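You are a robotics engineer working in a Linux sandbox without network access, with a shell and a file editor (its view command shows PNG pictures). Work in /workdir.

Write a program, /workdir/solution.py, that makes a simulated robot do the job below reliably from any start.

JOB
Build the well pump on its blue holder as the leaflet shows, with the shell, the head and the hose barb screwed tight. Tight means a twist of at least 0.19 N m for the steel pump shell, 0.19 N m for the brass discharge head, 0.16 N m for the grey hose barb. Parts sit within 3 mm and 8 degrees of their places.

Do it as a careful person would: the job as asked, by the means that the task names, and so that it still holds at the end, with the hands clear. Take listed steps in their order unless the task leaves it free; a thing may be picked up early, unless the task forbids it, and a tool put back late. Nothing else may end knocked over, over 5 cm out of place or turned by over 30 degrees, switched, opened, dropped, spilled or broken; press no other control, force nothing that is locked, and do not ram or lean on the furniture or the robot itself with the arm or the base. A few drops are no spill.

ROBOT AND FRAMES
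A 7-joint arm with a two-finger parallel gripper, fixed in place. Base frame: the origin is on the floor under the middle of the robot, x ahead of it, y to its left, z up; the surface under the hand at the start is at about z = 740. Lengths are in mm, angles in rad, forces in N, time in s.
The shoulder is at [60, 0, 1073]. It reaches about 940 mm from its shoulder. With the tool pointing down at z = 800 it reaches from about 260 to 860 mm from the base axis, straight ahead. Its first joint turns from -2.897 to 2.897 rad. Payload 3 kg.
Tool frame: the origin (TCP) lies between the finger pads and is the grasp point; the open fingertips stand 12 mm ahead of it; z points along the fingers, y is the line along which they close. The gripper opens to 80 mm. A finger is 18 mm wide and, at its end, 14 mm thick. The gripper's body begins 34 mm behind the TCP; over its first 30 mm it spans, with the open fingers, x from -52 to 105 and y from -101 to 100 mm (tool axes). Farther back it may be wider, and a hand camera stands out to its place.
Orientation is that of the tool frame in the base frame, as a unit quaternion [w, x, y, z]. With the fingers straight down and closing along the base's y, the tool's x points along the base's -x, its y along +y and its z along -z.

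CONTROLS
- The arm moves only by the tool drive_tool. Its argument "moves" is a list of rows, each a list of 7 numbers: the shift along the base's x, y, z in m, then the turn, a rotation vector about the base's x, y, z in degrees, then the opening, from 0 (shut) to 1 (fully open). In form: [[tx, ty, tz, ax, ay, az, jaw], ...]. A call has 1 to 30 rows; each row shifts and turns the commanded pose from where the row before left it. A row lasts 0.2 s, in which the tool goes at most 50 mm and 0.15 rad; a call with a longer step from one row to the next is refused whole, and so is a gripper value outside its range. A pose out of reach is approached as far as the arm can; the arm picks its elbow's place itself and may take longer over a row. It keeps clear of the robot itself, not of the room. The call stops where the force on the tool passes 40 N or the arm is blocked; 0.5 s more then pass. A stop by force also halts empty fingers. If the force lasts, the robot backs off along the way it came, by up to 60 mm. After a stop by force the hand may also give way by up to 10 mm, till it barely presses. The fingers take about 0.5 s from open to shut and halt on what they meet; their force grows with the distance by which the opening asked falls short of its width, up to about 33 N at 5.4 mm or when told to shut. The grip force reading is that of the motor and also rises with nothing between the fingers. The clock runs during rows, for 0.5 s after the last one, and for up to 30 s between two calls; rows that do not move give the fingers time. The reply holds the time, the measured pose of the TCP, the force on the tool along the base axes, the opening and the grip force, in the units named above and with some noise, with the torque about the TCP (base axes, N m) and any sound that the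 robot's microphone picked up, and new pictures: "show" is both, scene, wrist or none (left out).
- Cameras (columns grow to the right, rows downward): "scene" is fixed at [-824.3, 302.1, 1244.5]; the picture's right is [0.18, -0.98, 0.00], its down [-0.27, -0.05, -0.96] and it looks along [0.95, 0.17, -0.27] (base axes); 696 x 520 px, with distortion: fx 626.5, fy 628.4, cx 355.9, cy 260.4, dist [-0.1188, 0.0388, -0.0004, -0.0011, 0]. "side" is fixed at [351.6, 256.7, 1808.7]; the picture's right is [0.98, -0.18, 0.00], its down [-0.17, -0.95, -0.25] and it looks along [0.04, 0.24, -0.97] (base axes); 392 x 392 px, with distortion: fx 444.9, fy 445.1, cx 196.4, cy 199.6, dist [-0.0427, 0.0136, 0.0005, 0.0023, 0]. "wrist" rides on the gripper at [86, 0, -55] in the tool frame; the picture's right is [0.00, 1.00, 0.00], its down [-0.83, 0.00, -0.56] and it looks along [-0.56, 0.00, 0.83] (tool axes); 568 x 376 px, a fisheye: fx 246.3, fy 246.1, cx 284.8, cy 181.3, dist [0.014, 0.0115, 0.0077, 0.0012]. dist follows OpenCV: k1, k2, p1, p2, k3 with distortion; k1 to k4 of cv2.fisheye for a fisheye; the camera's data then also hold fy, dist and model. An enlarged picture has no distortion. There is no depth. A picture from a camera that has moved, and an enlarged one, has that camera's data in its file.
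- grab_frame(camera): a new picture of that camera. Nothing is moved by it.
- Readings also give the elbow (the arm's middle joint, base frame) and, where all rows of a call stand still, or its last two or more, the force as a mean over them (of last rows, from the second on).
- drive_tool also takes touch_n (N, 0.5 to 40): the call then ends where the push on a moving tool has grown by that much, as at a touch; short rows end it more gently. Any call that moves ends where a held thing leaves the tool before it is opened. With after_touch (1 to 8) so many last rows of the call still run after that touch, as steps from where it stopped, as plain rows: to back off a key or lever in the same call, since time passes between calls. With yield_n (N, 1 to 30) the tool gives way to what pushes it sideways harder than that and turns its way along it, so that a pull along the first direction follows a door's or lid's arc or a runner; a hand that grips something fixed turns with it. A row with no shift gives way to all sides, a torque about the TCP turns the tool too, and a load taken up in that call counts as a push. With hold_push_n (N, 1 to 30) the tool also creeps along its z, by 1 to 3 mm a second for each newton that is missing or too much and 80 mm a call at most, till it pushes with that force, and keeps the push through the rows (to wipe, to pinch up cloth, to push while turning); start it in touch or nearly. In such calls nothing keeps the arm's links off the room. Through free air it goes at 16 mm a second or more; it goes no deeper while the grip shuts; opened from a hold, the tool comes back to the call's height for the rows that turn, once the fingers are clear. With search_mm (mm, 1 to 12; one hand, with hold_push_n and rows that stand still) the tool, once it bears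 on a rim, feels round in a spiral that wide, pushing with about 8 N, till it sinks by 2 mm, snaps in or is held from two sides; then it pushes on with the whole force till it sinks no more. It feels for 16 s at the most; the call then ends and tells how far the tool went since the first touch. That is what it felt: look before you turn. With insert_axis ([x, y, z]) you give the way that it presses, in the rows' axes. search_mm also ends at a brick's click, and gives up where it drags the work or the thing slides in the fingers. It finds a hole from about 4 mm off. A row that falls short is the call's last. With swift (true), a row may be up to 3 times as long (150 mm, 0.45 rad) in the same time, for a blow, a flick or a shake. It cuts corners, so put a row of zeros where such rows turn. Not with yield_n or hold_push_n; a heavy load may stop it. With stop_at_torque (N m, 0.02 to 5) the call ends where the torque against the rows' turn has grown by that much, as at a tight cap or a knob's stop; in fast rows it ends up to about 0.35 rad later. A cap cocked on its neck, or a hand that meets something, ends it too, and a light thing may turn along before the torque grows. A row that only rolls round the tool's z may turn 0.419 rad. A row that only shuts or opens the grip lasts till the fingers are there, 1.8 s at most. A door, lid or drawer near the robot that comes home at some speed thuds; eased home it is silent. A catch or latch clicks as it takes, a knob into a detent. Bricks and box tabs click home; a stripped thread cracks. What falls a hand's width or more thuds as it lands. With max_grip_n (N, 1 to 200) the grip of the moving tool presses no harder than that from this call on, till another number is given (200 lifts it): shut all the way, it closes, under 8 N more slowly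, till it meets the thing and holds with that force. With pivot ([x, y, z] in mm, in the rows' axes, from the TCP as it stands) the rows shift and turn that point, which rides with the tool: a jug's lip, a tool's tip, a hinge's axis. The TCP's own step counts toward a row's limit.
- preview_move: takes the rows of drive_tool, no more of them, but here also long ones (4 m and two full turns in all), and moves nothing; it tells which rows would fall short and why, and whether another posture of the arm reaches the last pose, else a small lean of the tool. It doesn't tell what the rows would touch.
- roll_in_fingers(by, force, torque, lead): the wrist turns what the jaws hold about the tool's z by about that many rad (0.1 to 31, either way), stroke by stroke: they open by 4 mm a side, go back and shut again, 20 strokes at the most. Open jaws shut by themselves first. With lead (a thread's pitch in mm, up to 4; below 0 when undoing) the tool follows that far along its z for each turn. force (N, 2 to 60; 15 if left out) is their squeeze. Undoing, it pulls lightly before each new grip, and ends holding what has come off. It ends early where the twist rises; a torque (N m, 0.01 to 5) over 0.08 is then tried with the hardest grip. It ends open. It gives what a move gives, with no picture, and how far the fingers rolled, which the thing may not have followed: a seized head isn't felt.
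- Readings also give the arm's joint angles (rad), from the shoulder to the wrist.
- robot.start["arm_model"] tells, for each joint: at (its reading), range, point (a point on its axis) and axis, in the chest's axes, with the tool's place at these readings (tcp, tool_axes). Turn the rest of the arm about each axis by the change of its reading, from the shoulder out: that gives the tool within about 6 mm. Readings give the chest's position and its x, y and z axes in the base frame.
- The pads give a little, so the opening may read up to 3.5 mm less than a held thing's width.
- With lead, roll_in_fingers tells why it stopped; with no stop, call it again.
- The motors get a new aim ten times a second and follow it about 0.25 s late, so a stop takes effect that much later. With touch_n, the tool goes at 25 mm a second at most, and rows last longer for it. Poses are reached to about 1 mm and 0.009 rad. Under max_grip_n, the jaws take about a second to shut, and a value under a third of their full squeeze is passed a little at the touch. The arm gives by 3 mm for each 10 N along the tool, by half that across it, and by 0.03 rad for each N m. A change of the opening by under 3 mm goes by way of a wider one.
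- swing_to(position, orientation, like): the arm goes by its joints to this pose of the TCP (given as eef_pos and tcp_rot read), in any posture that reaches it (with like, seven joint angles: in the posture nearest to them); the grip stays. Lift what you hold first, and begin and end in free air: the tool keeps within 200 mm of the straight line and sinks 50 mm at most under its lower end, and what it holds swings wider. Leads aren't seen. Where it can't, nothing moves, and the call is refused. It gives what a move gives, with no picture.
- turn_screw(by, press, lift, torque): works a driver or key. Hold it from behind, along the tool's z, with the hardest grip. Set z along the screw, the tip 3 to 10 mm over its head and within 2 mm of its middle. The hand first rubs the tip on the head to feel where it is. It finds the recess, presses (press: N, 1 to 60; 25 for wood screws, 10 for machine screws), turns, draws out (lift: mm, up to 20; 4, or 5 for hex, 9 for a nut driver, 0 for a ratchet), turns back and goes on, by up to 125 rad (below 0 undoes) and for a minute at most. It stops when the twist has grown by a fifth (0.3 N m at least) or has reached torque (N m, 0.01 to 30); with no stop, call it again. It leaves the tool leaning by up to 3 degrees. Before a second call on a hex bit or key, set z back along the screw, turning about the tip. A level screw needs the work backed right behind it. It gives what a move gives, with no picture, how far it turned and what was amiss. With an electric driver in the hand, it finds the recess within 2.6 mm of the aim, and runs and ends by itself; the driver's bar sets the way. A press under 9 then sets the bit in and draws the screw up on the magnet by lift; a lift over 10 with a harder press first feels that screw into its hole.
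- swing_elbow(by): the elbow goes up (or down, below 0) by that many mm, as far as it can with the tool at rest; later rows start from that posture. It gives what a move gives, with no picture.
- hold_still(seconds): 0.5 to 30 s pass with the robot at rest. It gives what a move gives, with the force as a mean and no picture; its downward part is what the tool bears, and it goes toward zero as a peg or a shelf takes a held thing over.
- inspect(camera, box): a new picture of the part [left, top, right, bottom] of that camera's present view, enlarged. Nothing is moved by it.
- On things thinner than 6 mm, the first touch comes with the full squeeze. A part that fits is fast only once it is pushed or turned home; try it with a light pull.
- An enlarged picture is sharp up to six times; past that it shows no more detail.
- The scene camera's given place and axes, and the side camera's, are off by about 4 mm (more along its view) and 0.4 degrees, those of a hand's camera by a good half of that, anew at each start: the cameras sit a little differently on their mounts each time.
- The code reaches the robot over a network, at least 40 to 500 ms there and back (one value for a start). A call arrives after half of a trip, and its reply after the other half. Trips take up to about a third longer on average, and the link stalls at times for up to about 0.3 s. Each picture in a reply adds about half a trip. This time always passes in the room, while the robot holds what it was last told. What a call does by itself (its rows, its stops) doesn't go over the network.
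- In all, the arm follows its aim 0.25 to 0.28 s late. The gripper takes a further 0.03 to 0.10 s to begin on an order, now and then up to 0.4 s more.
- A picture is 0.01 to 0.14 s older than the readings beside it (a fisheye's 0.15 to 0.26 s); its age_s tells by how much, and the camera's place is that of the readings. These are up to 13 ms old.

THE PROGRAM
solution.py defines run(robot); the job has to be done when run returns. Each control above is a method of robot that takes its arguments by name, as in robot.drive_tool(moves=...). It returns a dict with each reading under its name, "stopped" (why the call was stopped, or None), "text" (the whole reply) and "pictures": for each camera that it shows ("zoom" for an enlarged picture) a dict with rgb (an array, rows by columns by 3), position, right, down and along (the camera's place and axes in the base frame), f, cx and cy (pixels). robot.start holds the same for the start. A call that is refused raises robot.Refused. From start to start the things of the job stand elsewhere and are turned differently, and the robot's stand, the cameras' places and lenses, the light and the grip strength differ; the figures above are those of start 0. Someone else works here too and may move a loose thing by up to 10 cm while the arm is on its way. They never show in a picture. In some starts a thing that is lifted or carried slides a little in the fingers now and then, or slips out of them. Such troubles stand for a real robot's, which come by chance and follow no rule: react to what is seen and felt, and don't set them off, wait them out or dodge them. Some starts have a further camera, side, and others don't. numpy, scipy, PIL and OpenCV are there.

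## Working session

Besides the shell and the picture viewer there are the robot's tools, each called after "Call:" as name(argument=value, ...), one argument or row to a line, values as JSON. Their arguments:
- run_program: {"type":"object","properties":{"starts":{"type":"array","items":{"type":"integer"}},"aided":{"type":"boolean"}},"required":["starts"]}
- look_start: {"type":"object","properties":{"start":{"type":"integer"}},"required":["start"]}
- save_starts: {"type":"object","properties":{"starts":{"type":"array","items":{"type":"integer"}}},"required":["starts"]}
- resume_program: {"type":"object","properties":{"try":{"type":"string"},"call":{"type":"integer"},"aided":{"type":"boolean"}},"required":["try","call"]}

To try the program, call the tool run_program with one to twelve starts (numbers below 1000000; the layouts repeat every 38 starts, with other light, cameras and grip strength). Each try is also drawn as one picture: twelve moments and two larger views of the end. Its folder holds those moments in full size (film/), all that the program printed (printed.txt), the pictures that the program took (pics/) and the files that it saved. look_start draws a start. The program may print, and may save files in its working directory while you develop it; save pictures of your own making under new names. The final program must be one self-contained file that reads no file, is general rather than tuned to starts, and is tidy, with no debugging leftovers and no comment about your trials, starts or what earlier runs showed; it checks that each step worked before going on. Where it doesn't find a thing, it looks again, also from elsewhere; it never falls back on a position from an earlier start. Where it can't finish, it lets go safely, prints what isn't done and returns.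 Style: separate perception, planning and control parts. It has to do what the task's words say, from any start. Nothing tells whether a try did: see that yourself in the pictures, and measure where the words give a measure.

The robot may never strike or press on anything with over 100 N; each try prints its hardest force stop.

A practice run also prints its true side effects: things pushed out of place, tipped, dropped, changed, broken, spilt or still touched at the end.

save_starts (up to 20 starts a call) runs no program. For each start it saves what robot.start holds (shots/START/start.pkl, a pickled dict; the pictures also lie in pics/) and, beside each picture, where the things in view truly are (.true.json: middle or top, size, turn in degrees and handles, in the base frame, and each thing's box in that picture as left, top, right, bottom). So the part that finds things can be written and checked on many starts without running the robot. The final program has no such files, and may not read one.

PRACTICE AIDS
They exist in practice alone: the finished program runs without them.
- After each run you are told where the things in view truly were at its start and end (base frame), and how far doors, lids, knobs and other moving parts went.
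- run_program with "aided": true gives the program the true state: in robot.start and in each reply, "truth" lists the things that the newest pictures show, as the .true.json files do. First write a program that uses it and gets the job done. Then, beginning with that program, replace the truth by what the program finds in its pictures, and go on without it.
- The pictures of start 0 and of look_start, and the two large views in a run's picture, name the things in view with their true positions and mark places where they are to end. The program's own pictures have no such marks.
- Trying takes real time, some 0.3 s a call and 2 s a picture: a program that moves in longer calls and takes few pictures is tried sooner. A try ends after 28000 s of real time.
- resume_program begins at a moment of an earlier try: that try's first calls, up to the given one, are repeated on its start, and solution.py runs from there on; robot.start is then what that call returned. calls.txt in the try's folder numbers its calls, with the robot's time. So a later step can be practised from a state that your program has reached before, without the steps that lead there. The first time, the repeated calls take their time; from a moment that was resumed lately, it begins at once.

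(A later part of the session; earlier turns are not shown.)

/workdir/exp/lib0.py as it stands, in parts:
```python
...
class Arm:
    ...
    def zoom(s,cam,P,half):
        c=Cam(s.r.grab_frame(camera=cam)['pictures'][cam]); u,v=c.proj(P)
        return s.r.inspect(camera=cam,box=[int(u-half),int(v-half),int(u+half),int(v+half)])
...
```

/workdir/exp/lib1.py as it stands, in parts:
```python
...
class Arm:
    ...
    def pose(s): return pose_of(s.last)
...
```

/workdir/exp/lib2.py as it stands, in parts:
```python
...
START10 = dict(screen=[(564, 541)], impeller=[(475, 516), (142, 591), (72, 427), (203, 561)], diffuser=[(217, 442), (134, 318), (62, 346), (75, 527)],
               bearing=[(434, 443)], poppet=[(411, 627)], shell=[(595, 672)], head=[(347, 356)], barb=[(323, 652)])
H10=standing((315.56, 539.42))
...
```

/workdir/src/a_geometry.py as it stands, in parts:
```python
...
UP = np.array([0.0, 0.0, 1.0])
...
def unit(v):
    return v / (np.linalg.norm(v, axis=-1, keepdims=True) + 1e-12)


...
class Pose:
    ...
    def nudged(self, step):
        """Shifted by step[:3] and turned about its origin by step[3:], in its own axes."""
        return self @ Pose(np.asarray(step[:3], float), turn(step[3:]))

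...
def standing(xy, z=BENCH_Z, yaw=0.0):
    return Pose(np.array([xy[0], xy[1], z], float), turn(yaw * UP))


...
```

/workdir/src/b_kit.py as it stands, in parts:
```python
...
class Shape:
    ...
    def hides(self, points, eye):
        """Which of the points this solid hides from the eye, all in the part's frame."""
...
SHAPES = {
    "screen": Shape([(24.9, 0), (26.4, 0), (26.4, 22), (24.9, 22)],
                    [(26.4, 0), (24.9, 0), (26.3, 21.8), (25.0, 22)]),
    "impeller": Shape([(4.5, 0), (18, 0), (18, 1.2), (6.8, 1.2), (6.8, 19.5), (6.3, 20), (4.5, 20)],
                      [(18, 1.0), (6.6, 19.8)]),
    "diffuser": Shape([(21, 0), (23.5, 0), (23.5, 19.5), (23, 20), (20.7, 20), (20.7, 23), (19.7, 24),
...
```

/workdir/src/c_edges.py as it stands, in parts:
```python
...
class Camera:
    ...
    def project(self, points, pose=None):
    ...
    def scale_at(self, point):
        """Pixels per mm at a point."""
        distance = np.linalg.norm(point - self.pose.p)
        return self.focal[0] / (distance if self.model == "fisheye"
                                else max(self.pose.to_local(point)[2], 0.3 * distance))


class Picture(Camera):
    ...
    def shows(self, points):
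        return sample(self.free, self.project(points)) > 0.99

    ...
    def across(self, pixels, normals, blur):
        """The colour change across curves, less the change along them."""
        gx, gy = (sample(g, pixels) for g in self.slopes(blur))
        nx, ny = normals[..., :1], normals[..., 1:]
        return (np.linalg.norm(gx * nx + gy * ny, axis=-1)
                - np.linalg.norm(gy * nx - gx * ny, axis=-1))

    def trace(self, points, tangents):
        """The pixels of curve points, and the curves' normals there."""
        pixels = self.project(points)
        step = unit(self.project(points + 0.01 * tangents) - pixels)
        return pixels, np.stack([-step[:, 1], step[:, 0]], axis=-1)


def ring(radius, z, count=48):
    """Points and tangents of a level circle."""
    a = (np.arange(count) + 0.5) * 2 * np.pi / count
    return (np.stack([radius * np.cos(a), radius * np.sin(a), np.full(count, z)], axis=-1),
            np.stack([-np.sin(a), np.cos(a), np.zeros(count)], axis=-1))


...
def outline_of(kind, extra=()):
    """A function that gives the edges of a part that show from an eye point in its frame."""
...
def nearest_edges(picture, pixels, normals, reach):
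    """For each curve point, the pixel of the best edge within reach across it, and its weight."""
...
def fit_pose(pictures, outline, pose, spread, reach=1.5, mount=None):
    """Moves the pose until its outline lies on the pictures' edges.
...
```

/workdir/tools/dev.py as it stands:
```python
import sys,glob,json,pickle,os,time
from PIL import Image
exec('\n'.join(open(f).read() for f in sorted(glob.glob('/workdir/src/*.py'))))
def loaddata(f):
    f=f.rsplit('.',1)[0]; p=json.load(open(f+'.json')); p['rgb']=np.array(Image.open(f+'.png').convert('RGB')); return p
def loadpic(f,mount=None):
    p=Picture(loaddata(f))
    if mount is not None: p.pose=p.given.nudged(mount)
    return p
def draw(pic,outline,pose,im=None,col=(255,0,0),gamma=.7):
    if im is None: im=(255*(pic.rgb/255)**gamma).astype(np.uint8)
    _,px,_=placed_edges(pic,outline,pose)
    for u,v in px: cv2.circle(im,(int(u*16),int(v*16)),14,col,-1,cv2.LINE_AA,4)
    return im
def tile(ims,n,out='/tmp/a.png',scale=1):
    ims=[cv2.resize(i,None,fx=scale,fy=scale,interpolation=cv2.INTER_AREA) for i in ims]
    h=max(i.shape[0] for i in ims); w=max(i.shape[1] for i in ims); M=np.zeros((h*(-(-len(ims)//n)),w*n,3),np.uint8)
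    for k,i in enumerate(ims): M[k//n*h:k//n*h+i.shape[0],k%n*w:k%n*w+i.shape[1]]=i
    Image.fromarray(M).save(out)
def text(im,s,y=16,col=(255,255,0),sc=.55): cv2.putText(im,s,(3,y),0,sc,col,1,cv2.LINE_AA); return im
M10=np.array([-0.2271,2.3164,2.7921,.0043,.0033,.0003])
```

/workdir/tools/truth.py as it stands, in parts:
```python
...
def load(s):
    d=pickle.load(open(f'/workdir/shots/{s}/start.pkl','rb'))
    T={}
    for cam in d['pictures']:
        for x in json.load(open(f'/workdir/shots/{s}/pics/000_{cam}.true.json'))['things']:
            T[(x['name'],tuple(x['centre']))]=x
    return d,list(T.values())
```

```bash
cd /workdir && cat > /tmp/rims.py <<'E'
exec(open('/workdir/tools/dev.py').read())
exec(open('/workdir/exp/lib1.py').read().split('CAMERA_IN_TOOL')[0]); exec(open('/workdir/exp/lib2.py').read())
from scipy.ndimage import maximum_filter
F=sorted(glob.glob('/workdir/runs/009_start10/pics/*zoom.png'))
names=[l.split()[0] for l in open('/workdir/runs/009_start10/printed.txt') if ' p[' in l]; print(len(F),len(names))
sets={k:[f for f,n in zip(F,names) if n==k] for k in dict.fromkeys(names)}
M=np.load('/tmp/M10.npy'); pics=[loadpic(f,M) for f in sets['holder']]
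f=fit_pose(pics,holder_outline,H10,(3,3,2,0,0,.05),mount=M); print(f.pose.p,f.pose.yaw,f.match,f.mount*[1,1,1,1e3,1e3,1e3]); M=f.mount
tile([draw(p,holder_outline,f.pose) for p in pics],3,'/tmp/b.png')
maps=[]
for k,fs in sets.items():
    pics=[loadpic(f,M) for f in fs]
    o=outline_of(k) if k!='holder' else holder_outline
    f=fit_pose(pics,o,standing(START10[k][0]) if k!='holder' else H10,(5,5,0,0,0,0),reach=2)
    g=fit_pose(pics,o,f.pose,(5,5,5,0,0,0),reach=1.5)
    print(k,f.pose.p,round(f.match,2),g.pose.p, [np.round(fit_pose([p],o,f.pose,(5,5,0,0,0,0)).pose.p[:2]-f.pose.p[:2],1).tolist() for p in pics])
    sh=SHAPES[k]; st=.1 if sh.height<60 else .2
    rs=np.arange(2,sh.radius+2,st); zs=np.arange(-2,min(sh.height,110)+3,st); acc=np.zeros((len(zs),len(rs)))
    a=(np.arange(36)+.5)*np.pi/18;T=np.stack([-np.sin(a),np.cos(a),0*a],-1)
    for p in pics:
        for i,z in enumerate(zs):
            P=np.stack([rs[:,None]*np.cos(a),rs[:,None]*np.sin(a),np.full((len(rs),36),z)],-1)+f.pose.p
            px=p.project(P); s_=unit(p.project(P+.01*T)-px); n=np.stack([-s_[...,1],s_[...,0]],-1)
            s=np.maximum(p.across(px,n,1.5),0); acc[i]+=(s*s/(s*s+200)).mean(1)/len(pics)
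    pk=np.argwhere((acc==maximum_filter(acc,7)))
    print('   ',[(round(float(rs[j]),1),round(float(zs[i]),1),round(float(acc[i,j]),2)) for i,j in sorted(pk,key=lambda t:-acc[t[0],t[1]])[:10]])
    im=cv2.applyColorMap((acc/acc.max()*255).astype(np.uint8),cv2.COLORMAP_INFERNO)[...,::-1].copy()
    cv2.polylines(im,[((sh.section-[2,-2])/st).astype(np.int32)],True,(0,255,255),1); maps.append(text(im[::-1].copy(),k))
tile(maps,5,scale=1.3)
np.save('/tmp/M10b.npy',M)
E
python3 /tmp/rims.py
```

```text
54 54
[315.57 539.45 741.07] 0.004010749863832114 0.7917669567693696 [-0.22  1.07  1.45  0.23  3.39 -1.77]
holder [315.57 539.53 740.  ] 0.63 [315.57 539.44 741.07] [[0.5, 0.7], [0.8, -0.2], [0.1, -0.3], [-0.2, -0.0], [-0.6, 0.3], [0.5, 1.2]]
    [(23.4, 71.4, 0.73), (21.0, 74.4, 0.67), (7.2, 76.0, 0.65), (27.0, 37.6, 0.62), (20.0, 73.6, 0.61), (19.6, 74.8, 0.59), (27.6, 32.8, 0.57), (4.2, 75.6, 0.5), (26.8, 44.4, 0.48), (26.8, 45.8, 0.48)]
screen [564.34 542.19 740.  ] 0.47 [564.47 542.73 739.49] [[-0.1, 0.1], [-0.5, 0.3], [0.1, 0.6], [0.1, 0.7], [0.2, -0.0], [0.1, 0.2]]
    [(24.9, -0.4, 0.6), (25.8, 22.1, 0.58), (24.0, 0.6, 0.54), (25.5, -0.9, 0.54), (25.7, -1.7, 0.54), (24.3, 1.6, 0.52), (25.5, 0.6, 0.52), (24.0, 2.1, 0.52), (25.2, 21.4, 0.51), (26.2, -0.9, 0.49)]
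impeller [475.29 516.98 740.  ] 0.34 [475.28 517.01 739.87] [[0.1, 0.1], [-0.1, 0.1], [-0.2, 0.2], [0.2, -0.3], [0.3, 0.1], [0.1, -0.3]]
    [(7.4, 20.1, 0.43), (19.2, 1.0, 0.42), (4.5, 20.2, 0.42), (18.3, 0.0, 0.38), (18.3, 0.9, 0.37), (5.9, 21.8, 0.3), (7.3, 17.9, 0.28), (5.2, 21.2, 0.26), (4.7, 17.3, 0.24), (5.7, 18.6, 0.24)]
bearing [434.16 443.95 740.  ] 0.36 [434.01 443.84 740.48] [[-0.2, 0.4], [0.0, -0.3], [0.0, 0.1], [-0.3, 0.6], [0.2, 0.0], [0.3, 0.4]]
    [(5.0, 20.2, 0.64), (24.1, 9.9, 0.63), (9.1, 20.0, 0.44), (9.7, 11.0, 0.42), (9.7, 10.4, 0.42), (24.9, 1.6, 0.4), (24.6, 7.2, 0.4), (24.2, 7.5, 0.4), (24.2, 6.8, 0.39), (8.7, 8.9, 0.37)]
head [347.05 356.66 740.  ] 0.31 [347.06 356.64 739.92] [[-0.4, -0.2], [-0.8, 0.7], [-0.2, 1.4], [0.8, 0.3], [0.7, -0.2], [-0.1, -0.1]]
    [(14.9, 43.8, 0.57), (11.2, 43.4, 0.56), (15.4, 43.1, 0.5), (11.8, 44.3, 0.49), (21.8, 34.3, 0.48), (10.5, 33.7, 0.45), (10.4, 34.1, 0.45), (15.0, 41.7, 0.44), (11.1, 34.7, 0.42), (10.4, 35.2, 0.42)]
diffuser [217.64 442.54 740.  ] 0.42 [217.75 442.26 740.26] [[0.1, -0.0], [-0.4, 0.2], [-0.0, 0.1], [0.6, 0.4], [0.4, 0.1], [-0.6, 0.1]]
    [(9.1, 24.3, 0.7), (24.1, 19.9, 0.6), (20.1, 24.3, 0.53), (21.1, 23.4, 0.53), (21.1, 20.2, 0.42), (22.4, 22.2, 0.4), (24.1, 0.2, 0.39), (24.4, 0.6, 0.38), (21.0, 21.7, 0.38), (24.9, 2.1, 0.35)]
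barb [323.16 652.98 740.  ] 0.45 [323.15 653.01 740.02] [[-0.1, 0.0], [-0.3, -0.1], [-0.0, 0.6], [0.2, -0.0], [0.0, -0.3], [0.4, 0.3]]
    [(7.2, 44.9, 0.8), (9.1, 45.1, 0.52), (7.3, 43.6, 0.47), (19.4, 11.6, 0.41), (20.0, 0.0, 0.4), (11.0, 16.7, 0.39), (6.8, 47.0, 0.38), (20.7, 1.6, 0.38), (19.9, 11.2, 0.37), (19.3, 15.1, 0.36)]
poppet [411.56 628.61 740.  ] 0.73 [411.55 628.64 739.93] [[0.1, -0.1], [-0.0, 0.2], [-0.2, 0.1], [0.3, -0.0], [0.1, -0.2], [-0.0, 0.2]]
    [(6.0, 22.9, 0.78), (10.7, 5.3, 0.77), (10.9, 4.1, 0.71), (11.0, 2.5, 0.66), (5.1, 24.0, 0.61), (11.0, 1.3, 0.59), (10.3, 6.1, 0.55), (12.1, 2.2, 0.42), (6.1, 5.6, 0.42), (5.1, 22.7, 0.33)]
shell [595.33 674.11 740.  ] 0.46 [595.19 674.   740.56] [[0.1, 0.4], [0.4, -0.2], [0.1, -0.3], [-0.0, -0.0], [-0.3, 0.5], [1.3, 1.7]]
    [(24.8, 108.6, 0.93), (26.0, -0.2, 0.47), (25.8, 2.4, 0.39), (2.0, 85.6, 0.18), (2.2, 88.6, 0.17), (26.4, 65.0, 0.16), (14.2, 43.6, 0.16), (14.0, 42.4, 0.15), (26.4, 88.2, 0.15), (13.4, 46.4, 0.14)]
```

View /tmp/a.png

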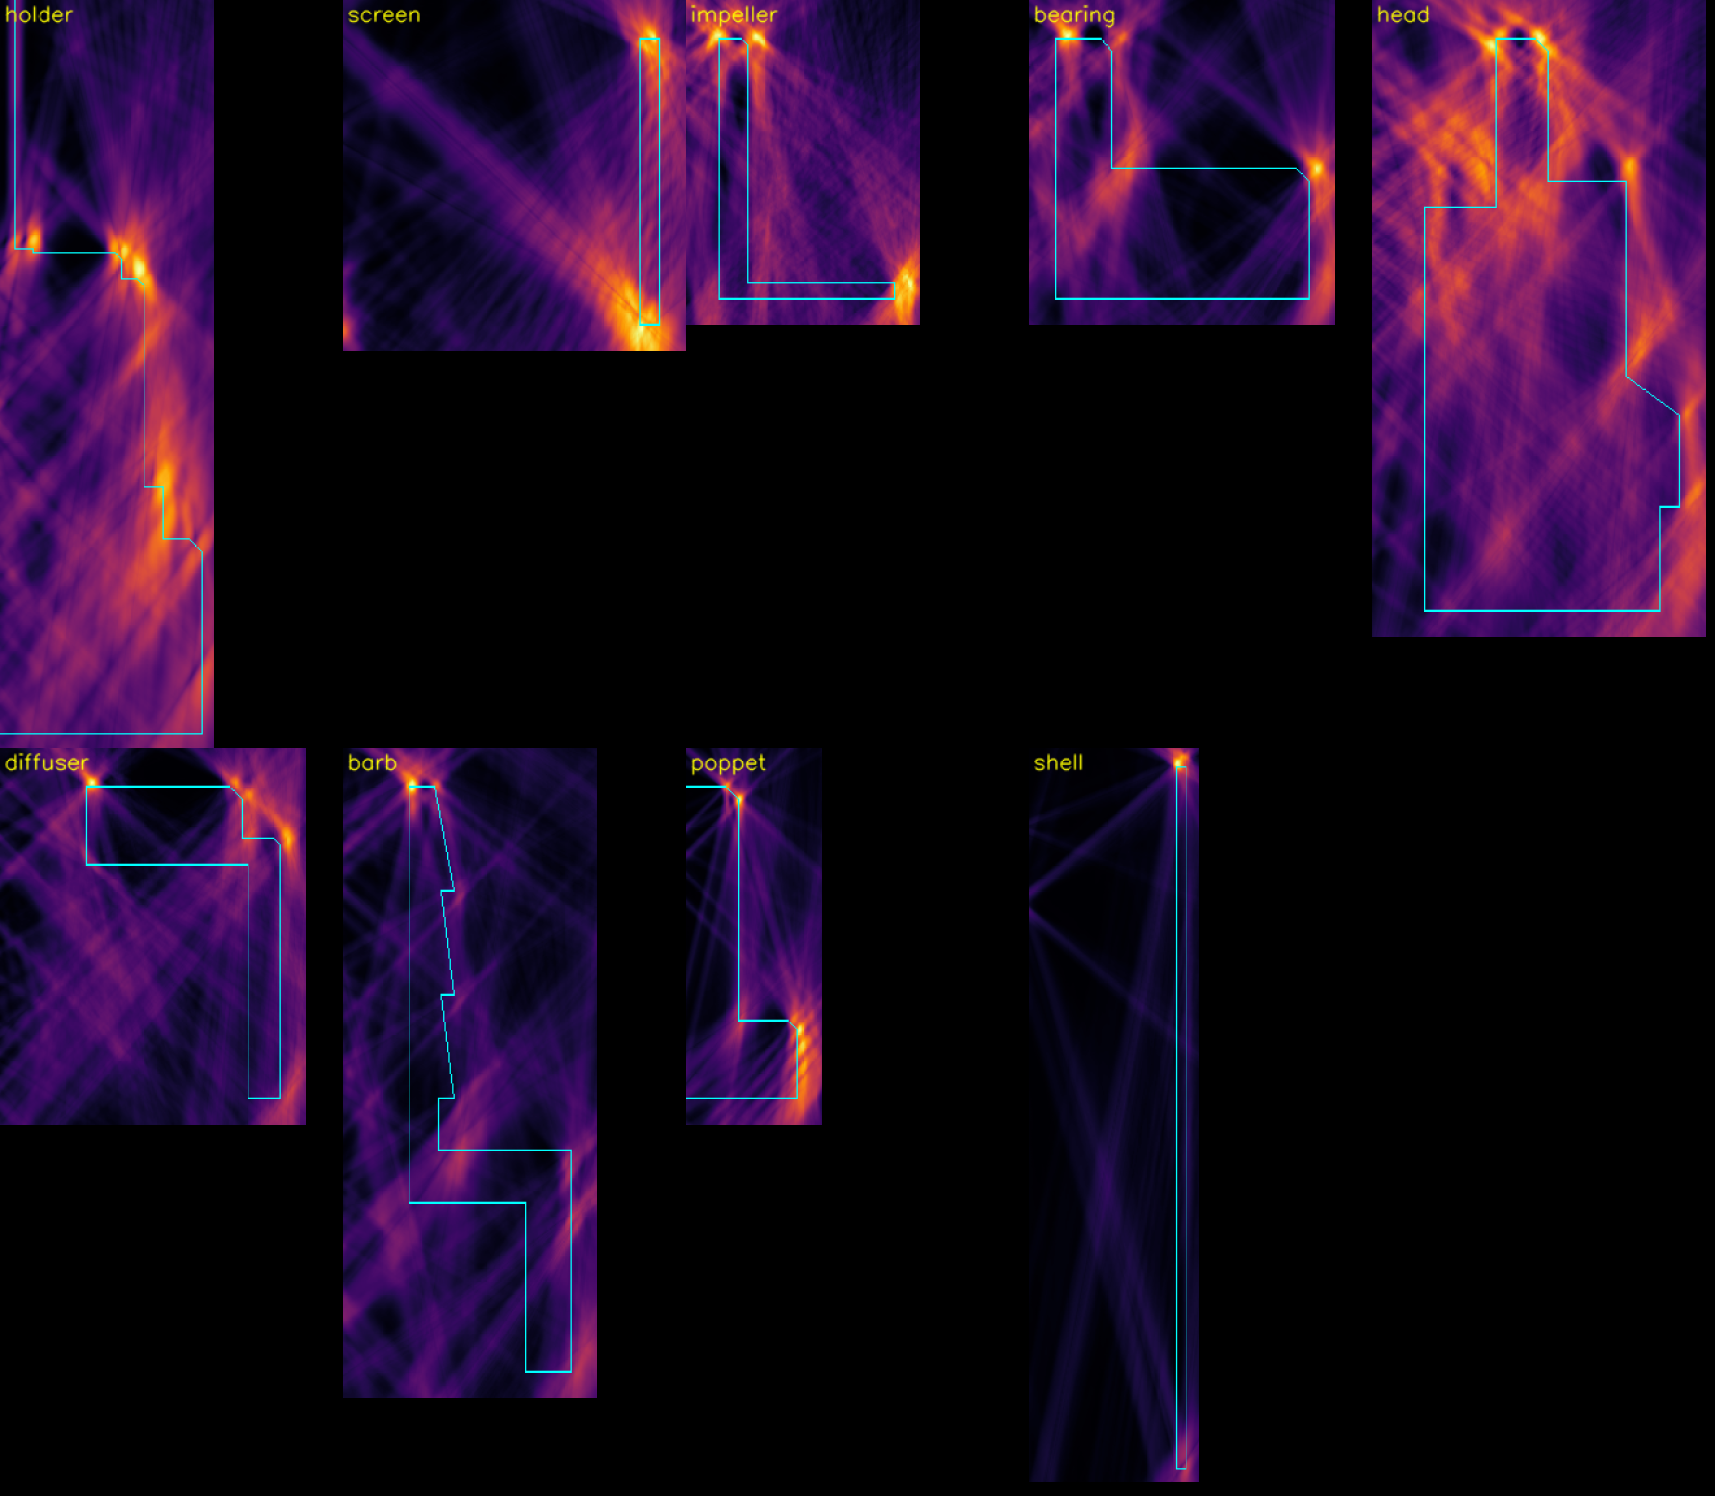

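View /tmp/b.png

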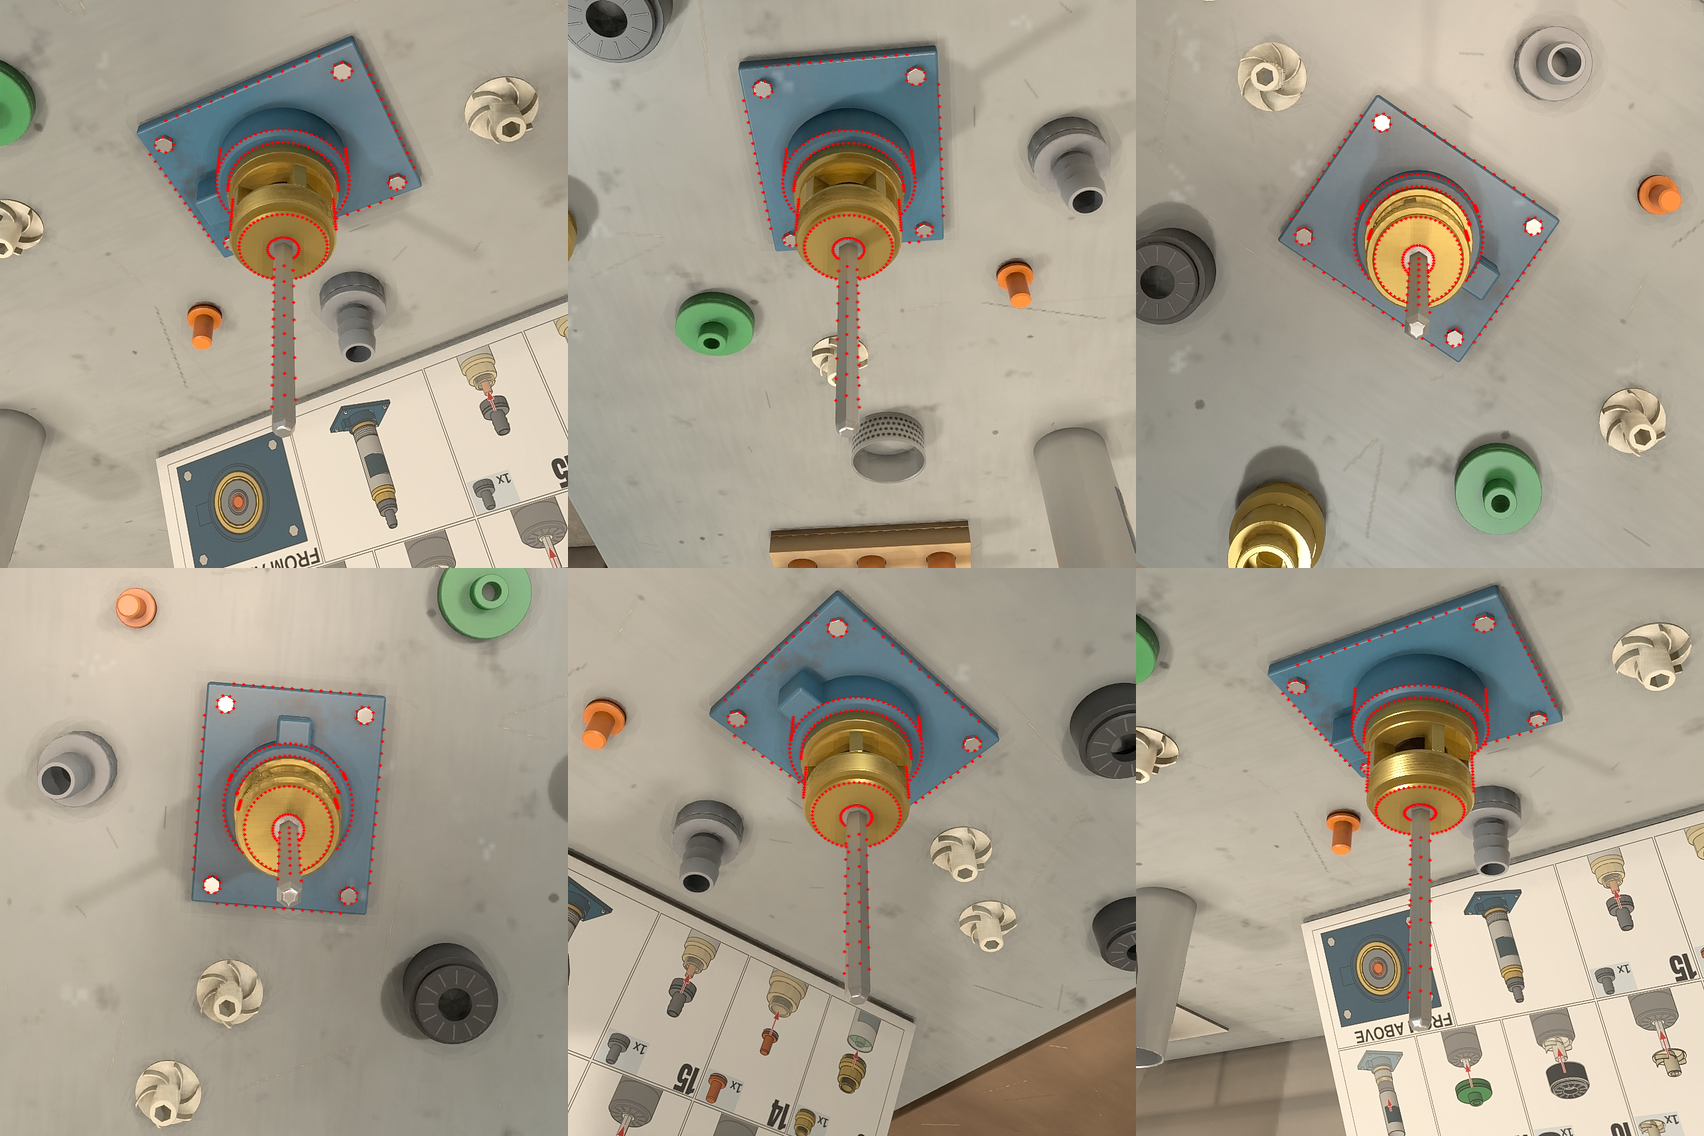

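```bash
cd /workdir && cat > /tmp/bundle.py <<'E'
exec(open('/workdir/tools/dev.py').read())
exec(open('/workdir/exp/lib1.py').read().split('CAMERA_IN_TOOL')[0]); exec(open('/workdir/exp/lib2.py').read())
F=sorted(glob.glob('/workdir/runs/009_start10/pics/*zoom.png'))+sorted(glob.glob('/workdir/runs/006_start10/pics/*zoom.png'))+['/workdir/runs/005_start10/pics/%s_zoom.png'%n for n in '064 066 072 074 080 082 088 094 100 102 108 110'.split()]
M=np.load('/tmp/M10b.npy'); M[2]=4
pics=[loadpic(f,M) for f in F]; pics=[p for p in pics if p.pose.p[2]<1110 and p.pose.p[0]<800]
# crisp rims: part xy, r, z
rims={'barb_bore':('barb',(323.15,653.0),7.0,45),'pop':('poppet',(411.55,628.6),5.9,23),'popdisc':('poppet',(411.55,628.6),10.5,5.3),'dif_bore':('diffuser',(217.6,442.5),8.9,24.2),'dif':('diffuser',(217.6,442.5),23.6,19.8),
 'b_bore':('bearing',(434.1,443.9),4.9,20),'b':('bearing',(434.1,443.9),23.6,9.8),'shell':('shell',(595.3,674.1),24.5,108.5),'imp':('impeller',(475.3,517),18,.8),'hub':('impeller',(475.3,517),7.2,20),'washer':('holder',(315.57,539.45),7,75.8)}
K=list(rims); x=np.r_[M,np.ravel([[*rims[k][1],rims[k][2],rims[k][3]] for k in K]),0]
U,T=ring(1,0,40)
for it,reach in enumerate((.8,.5,.4,.3)):
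    obs=[]
    for p in pics:
        p.pose=p.given.nudged(x[:6])
        for j,k in enumerate(K):
            cx,cy,r,z=x[6+4*j:10+4*j]; c=np.array([cx,cy,740+z]); P=U*r+c
            sh=SHAPES[rims[k][0]]; ok=p.shows(P)
            if k in('popdisc','b','imp','washer','dif'): ok&=~sh.hides((U*r+[0,0,z+.7]),p.pose.p-[cx,cy,740])
            if ok.sum()<20 or p.scale_at(c)<1.8: continue
            px,n=p.trace(P[ok],T[ok]); e,w=nearest_edges(p,px,n,max(2,reach*p.scale_at(c)))
            if w.mean()>.6: obs.append((p,j,U[ok],e,n,w/p.scale_at(c)))
    def res(x):
        out=[]
        for p,j,u,e,n,w in obs:
            cx,cy,r,z=x[6+4*j:10+4*j]; px=(p.project(u*r+[cx,cy,740+z],p.given.nudged(x[:6]))-p.centre)*(1+x[-1]*FREE)+p.centre
            d=((px-e)*n).sum(1)*w
            # each picture may be off sideways a little
            s=np.linalg.lstsq(n*w[:,None],d,rcond=None)[0]; out.append(d-0.8*(n*w[:,None])@s)
        return np.concatenate(out+[x[-1:]*.01])
    FREE=float(sys.argv[1]); r=least_squares(res,x,loss='soft_l1',f_scale=.08,x_scale='jac',max_nfev=15); x=r.x
    print(len(obs),np.median(np.abs(r.fun)).round(3),x[:6]*[1,1,1,1e3,1e3,1e3],round(x[-1],4))
for j,k in enumerate(K): print(k,x[6+4*j:10+4*j])
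if not FREE: np.save('/tmp/M10c.npy',x[:6])
E
python3 /tmp/bundle.py 0 & python3 /tmp/bundle.py 1 > /tmp/o1; wait; cat /tmp/o1
```

```text
130 0.091 [-0.05  2.46  3.32  5.44  2.71  0.07] 0.0
134 0.057 [-0.07  2.83  3.11  5.9   2.68 -0.07] 0.0
134 0.054 [-0.06  2.88  2.9   6.18  2.66 -0.35] 0.0
133 0.049 [-0.11  2.9   2.95  6.19  2.9  -0.39] 0.0
barb_bore [323.18 652.94   7.08  45.73]
pop [411.5  628.53   5.93  23.64]
popdisc [411.57 628.63  10.54   5.99]
dif_bore [217.62 442.89   8.92  24.62]
dif [217.65 443.17  23.66  20.68]
b_bore [434.21 444.52   5.    20.55]
b [434.26 444.52  23.86  10.07]
shell [595.19 673.85  24.53 108.29]
imp [475.33 517.55  18.39   1.8 ]
hub [475.57 517.43   7.16  20.31]
washer [315.61 539.36   6.94  75.59]
130 0.092 [0.   2.43 2.52 5.17 2.46 0.07] 0.0035
132 0.06 [-0.14  2.92  3.58  6.14  3.07 -0.26] -0.0029
134 0.053 [-0.13  2.94  3.7   6.46  3.01 -0.44] -0.0032
131 0.05 [-0.13  2.9   3.8   6.34  3.01 -0.26] -0.0037
barb_bore [323.2  652.99   7.07  45.67]
pop [411.56 628.52   5.93  23.61]
popdisc [411.6  628.62  10.54   5.95]
dif_bore [217.6  442.89   8.91  24.52]
dif [217.56 443.19  23.69  20.76]
b_bore [434.24 444.53   5.    20.46]
b [434.3  444.5   23.84   9.99]
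shell [595.17 673.8   24.52 108.36]
imp [475.33 517.58  18.39   1.77]
hub [475.39 517.38   7.21  20.39]
washer [315.63 539.36   6.95  75.6 ]
```

```bash
cd /workdir && cat > /tmp/fing.py <<'E'
exec(open('/workdir/tools/dev.py').read())
M=np.load('/tmp/M10c.npy')
F=sorted(glob.glob('/workdir/runs/007_start10/pics/*zoom.png')); ims=[]
for f in F:
    p=loadpic(f,M)
    if p.pose.p[0]<800 and p.scale_at(p.pose.p+100*p.pose.R[:,2])>4: ims.append(text(p.rgb.copy(),f[-12:]))
print(len(ims))
d=pickle.load(open('/workdir/shots/10/start.pkl','rb'))
tile(ims[:7]+[d['pictures']['wrist']['rgb']],4,scale=.85)
E
python3 /tmp/fing.py
```

```text
30
```

View /tmp/a.png

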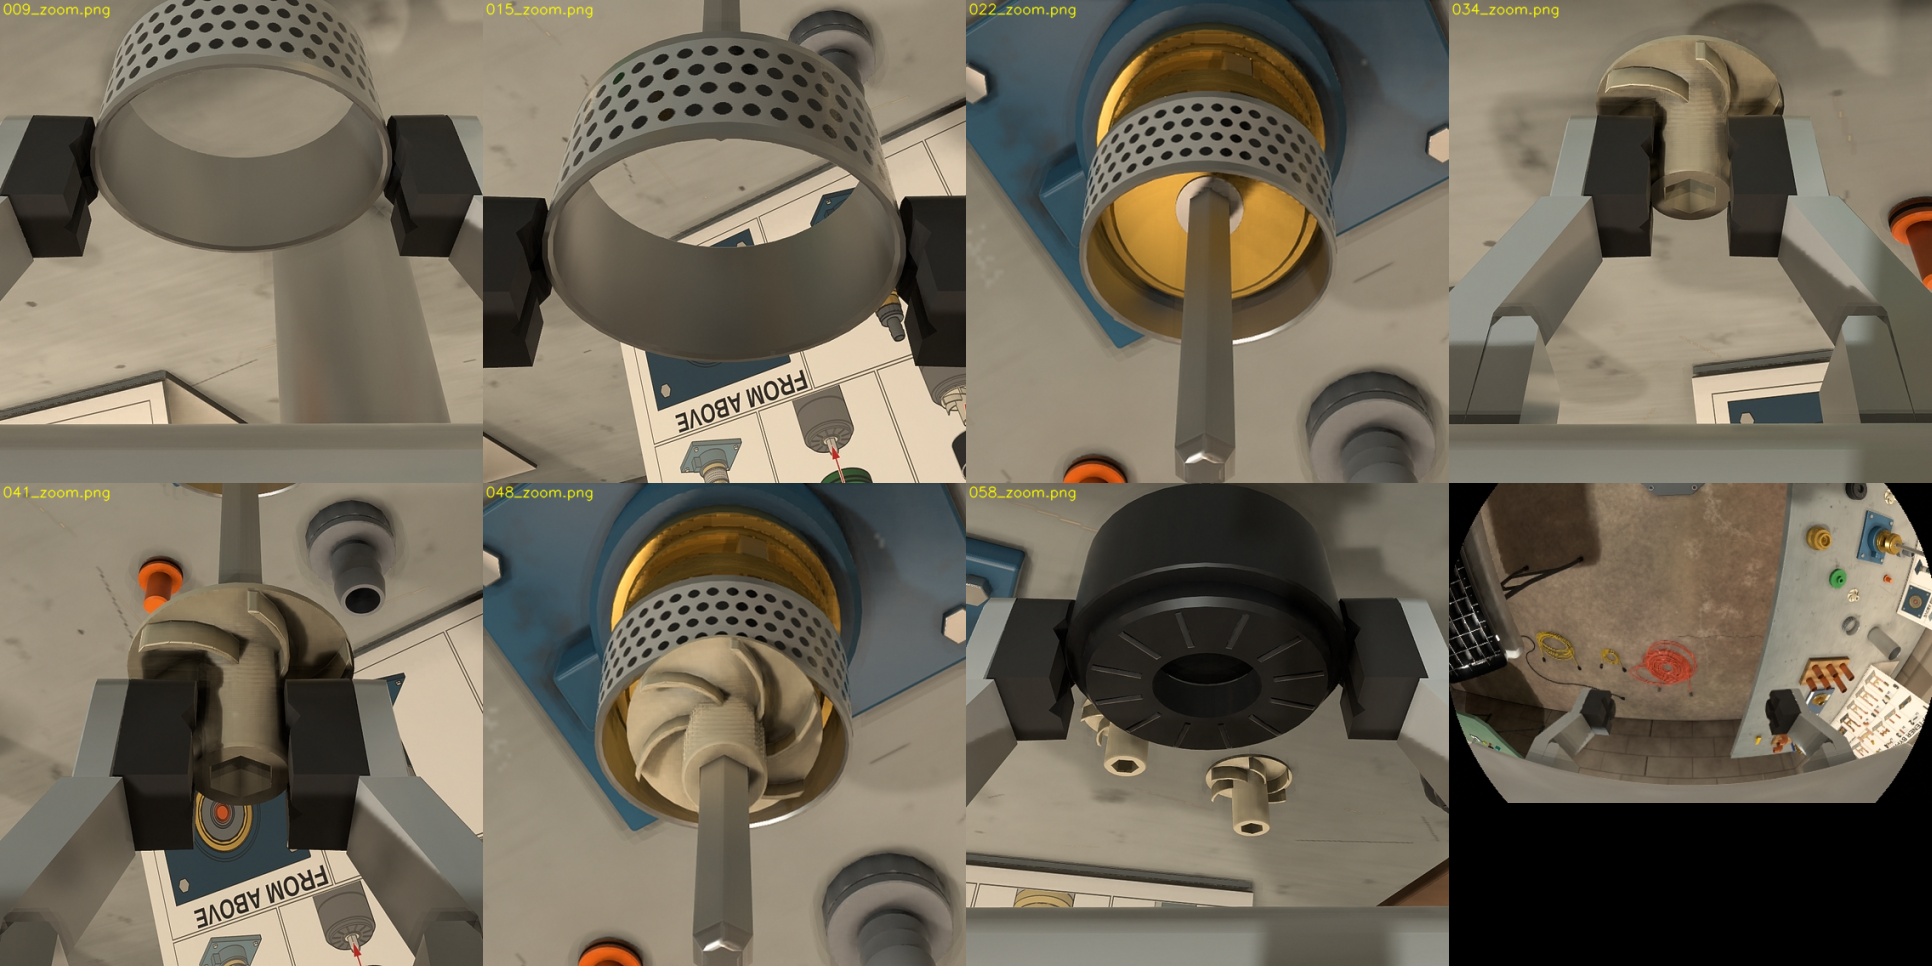

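```bash
cd /workdir && cat > /tmp/rims2.py <<'E'
exec(open('/workdir/tools/dev.py').read())
exec(open('/workdir/exp/lib1.py').read().split('CAMERA_IN_TOOL')[0]); exec(open('/workdir/exp/lib2.py').read())
from scipy.ndimage import maximum_filter
F=sorted(glob.glob('/workdir/runs/009_start10/pics/*zoom.png'))
names=[l.split()[0] for l in open('/workdir/runs/009_start10/printed.txt') if ' p[' in l]
sets={k:[f for f,n in zip(F,names) if n==k] for k in dict.fromkeys(names)}
M=np.load('/tmp/M10c.npy'); maps=[]
for k,fs in sets.items():
    pics=[loadpic(f,M) for f in fs]
    o=outline_of(k) if k!='holder' else holder_outline
    f=fit_pose(pics,o,standing(START10[k][0] if k!='holder' else H10.p,740.6),(5,5,0,0,0,0),reach=2)
    each=[fit_pose([p],o,f.pose,(.3,.3,0,0,0,0),reach=.7).pose for p in pics]
    print(k,f.pose.p,round(f.match,2),[np.round(e.p[:2]-f.pose.p[:2],1).tolist() for e in each])
    sh=SHAPES[k]; st=.1 if sh.height<60 else .2
    rs=np.arange(2,sh.radius+2,st); zs=np.arange(-2,min(sh.height,110)+3,st); acc=np.zeros((len(zs),len(rs)))
    a=(np.arange(36)+.5)*np.pi/18;T=np.stack([-np.sin(a),np.cos(a),0*a],-1)
    for p,e in zip(pics,each):
        for i,z in enumerate(zs):
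            P=np.stack([rs[:,None]*np.cos(a),rs[:,None]*np.sin(a),np.full((len(rs),36),z)],-1)+e.p
            px=p.project(P); s_=unit(p.project(P+.01*T)-px); n=np.stack([-s_[...,1],s_[...,0]],-1)
            s=np.maximum(p.across(px,n,1.),0); acc[i]+=(s*s/(s*s+100)).mean(1)/len(pics)
    pk=np.argwhere((acc==maximum_filter(acc,7)))
    print('   ',[(round(float(rs[j]),1),round(float(zs[i]),1),round(float(acc[i,j]),2)) for i,j in sorted(pk,key=lambda t:-acc[t[0],t[1]])[:8]])
    # unwrapped silhouettes
    p,e=pics[-1],each[-1]; v=unit((p.pose.p-e.p)*[1,1,0]); u=np.cross(UP,v)
    im=(255*(p.rgb/255)**.7).astype(np.uint8); maps.append(draw(p,o,e))
tile(maps[1:],4,scale=.9)
E
python3 /tmp/rims2.py
```

```text
holder [315.59 539.47 740.6 ] 0.72 [[0.1, -0.0], [-0.0, -0.1], [-0.4, 0.2], [0.4, 0.2], [0.0, -0.0], [0.1, 0.1]]
    [(23.2, 70.0, 0.79), (20.8, 73.0, 0.77), (7.0, 74.8, 0.73), (24.2, 68.6, 0.71), (19.8, 72.6, 0.7), (19.4, 73.6, 0.7), (27.0, 37.0, 0.68), (27.2, 39.0, 0.67)]
screen [564.09 541.83 740.6 ] 0.45 [[0.0, -0.1], [-0.3, 0.1], [0.1, 0.2], [0.1, 0.1], [-0.0, 0.0], [0.1, -0.1]]
    [(24.4, 0.1, 0.63), (24.7, -0.5, 0.61), (25.5, -0.5, 0.56), (23.4, 1.0, 0.55), (23.5, 1.7, 0.54), (25.2, 22.4, 0.53), (23.6, 2.6, 0.53), (25.7, 0.4, 0.52)]
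impeller [475.16 517.23 740.6 ] 0.37 [[0.2, 0.2], [0.2, -0.1], [0.1, -0.1], [-0.1, 0.0], [0.2, 0.2], [0.3, -0.0]]
    [(7.3, 19.8, 0.57), (4.4, 20.0, 0.49), (18.6, 0.8, 0.48), (18.4, 0.1, 0.46), (7.2, 17.7, 0.35), (7.2, 18.4, 0.33), (17.5, -1.4, 0.25), (4.6, 17.2, 0.24)]
bearing [434.36 444.18 740.6 ] 0.41 [[0.1, 0.3], [-0.0, -0.3], [0.1, -0.1], [0.0, 0.0], [-0.1, 0.2], [0.6, 0.5]]
    [(4.9, 19.8, 0.81), (23.8, 9.5, 0.73), (8.8, 19.6, 0.53), (24.4, 7.2, 0.44), (24.3, 7.9, 0.44), (9.0, 10.0, 0.43), (8.5, 9.0, 0.43), (9.1, 10.5, 0.43)]
head [347.13 357.1  740.6 ] 0.48 [[-0.0, -0.3], [-0.2, 0.1], [0.1, 0.2], [-0.0, 0.1], [0.3, -0.1], [0.2, 0.1]]
    [(10.9, 43.3, 0.86), (11.7, 44.1, 0.76), (15.5, 42.8, 0.75), (14.5, 44.1, 0.74), (21.4, 34.1, 0.73), (7.0, 34.0, 0.61), (25.8, 15.1, 0.6), (15.4, 41.1, 0.5)]
diffuser [217.61 442.93 740.6 ] 0.59 [[0.1, 0.1], [-0.0, 0.0], [0.1, 0.1], [-0.1, -0.0], [0.1, -0.0], [-0.1, 0.1]]
    [(8.9, 24.2, 0.82), (20.7, 23.2, 0.74), (23.6, 20.2, 0.67), (23.8, 19.8, 0.67), (19.6, 24.1, 0.63), (23.2, 21.2, 0.51), (23.4, 21.9, 0.48), (20.7, 21.8, 0.47)]
barb [323.12 653.02 740.6 ] 0.54 [[0.2, 0.2], [-0.1, -0.2], [0.1, 0.0], [-0.3, -0.2], [-0.0, -0.1], [0.4, 0.7]]
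    [(7.1, 45.0, 0.99), (8.9, 45.0, 0.71), (19.3, 15.5, 0.48), (19.8, 11.8, 0.44), (19.6, 11.2, 0.44), (10.8, 36.4, 0.43), (19.8, 0.4, 0.41), (18.8, 16.0, 0.41)]
poppet [411.56 628.63 740.6 ] 0.79 [[0.2, -0.1], [0.1, 0.1], [0.1, -0.3], [-0.2, 0.0], [-0.0, -0.0], [-0.0, 0.1]]
    [(6.0, 23.0, 0.88), (5.0, 24.0, 0.8), (10.6, 5.4, 0.79), (10.8, 4.2, 0.72), (10.8, 2.5, 0.65), (9.9, 5.9, 0.57), (10.7, 1.3, 0.56), (10.6, 0.5, 0.55)]
shell [595.38 673.91 740.6 ] 0.48 [[-0.1, 0.1], [-0.1, -0.2], [0.0, -0.3], [-0.2, 0.4], [-0.2, 0.1], [0.5, 0.6]]
    [(24.6, 107.6, 0.95), (26.0, -1.0, 0.49), (25.2, 0.2, 0.46), (2.0, 84.8, 0.2), (26.4, 64.0, 0.19), (26.4, 85.6, 0.18), (26.4, 86.4, 0.18), (26.2, 84.0, 0.18)]
```

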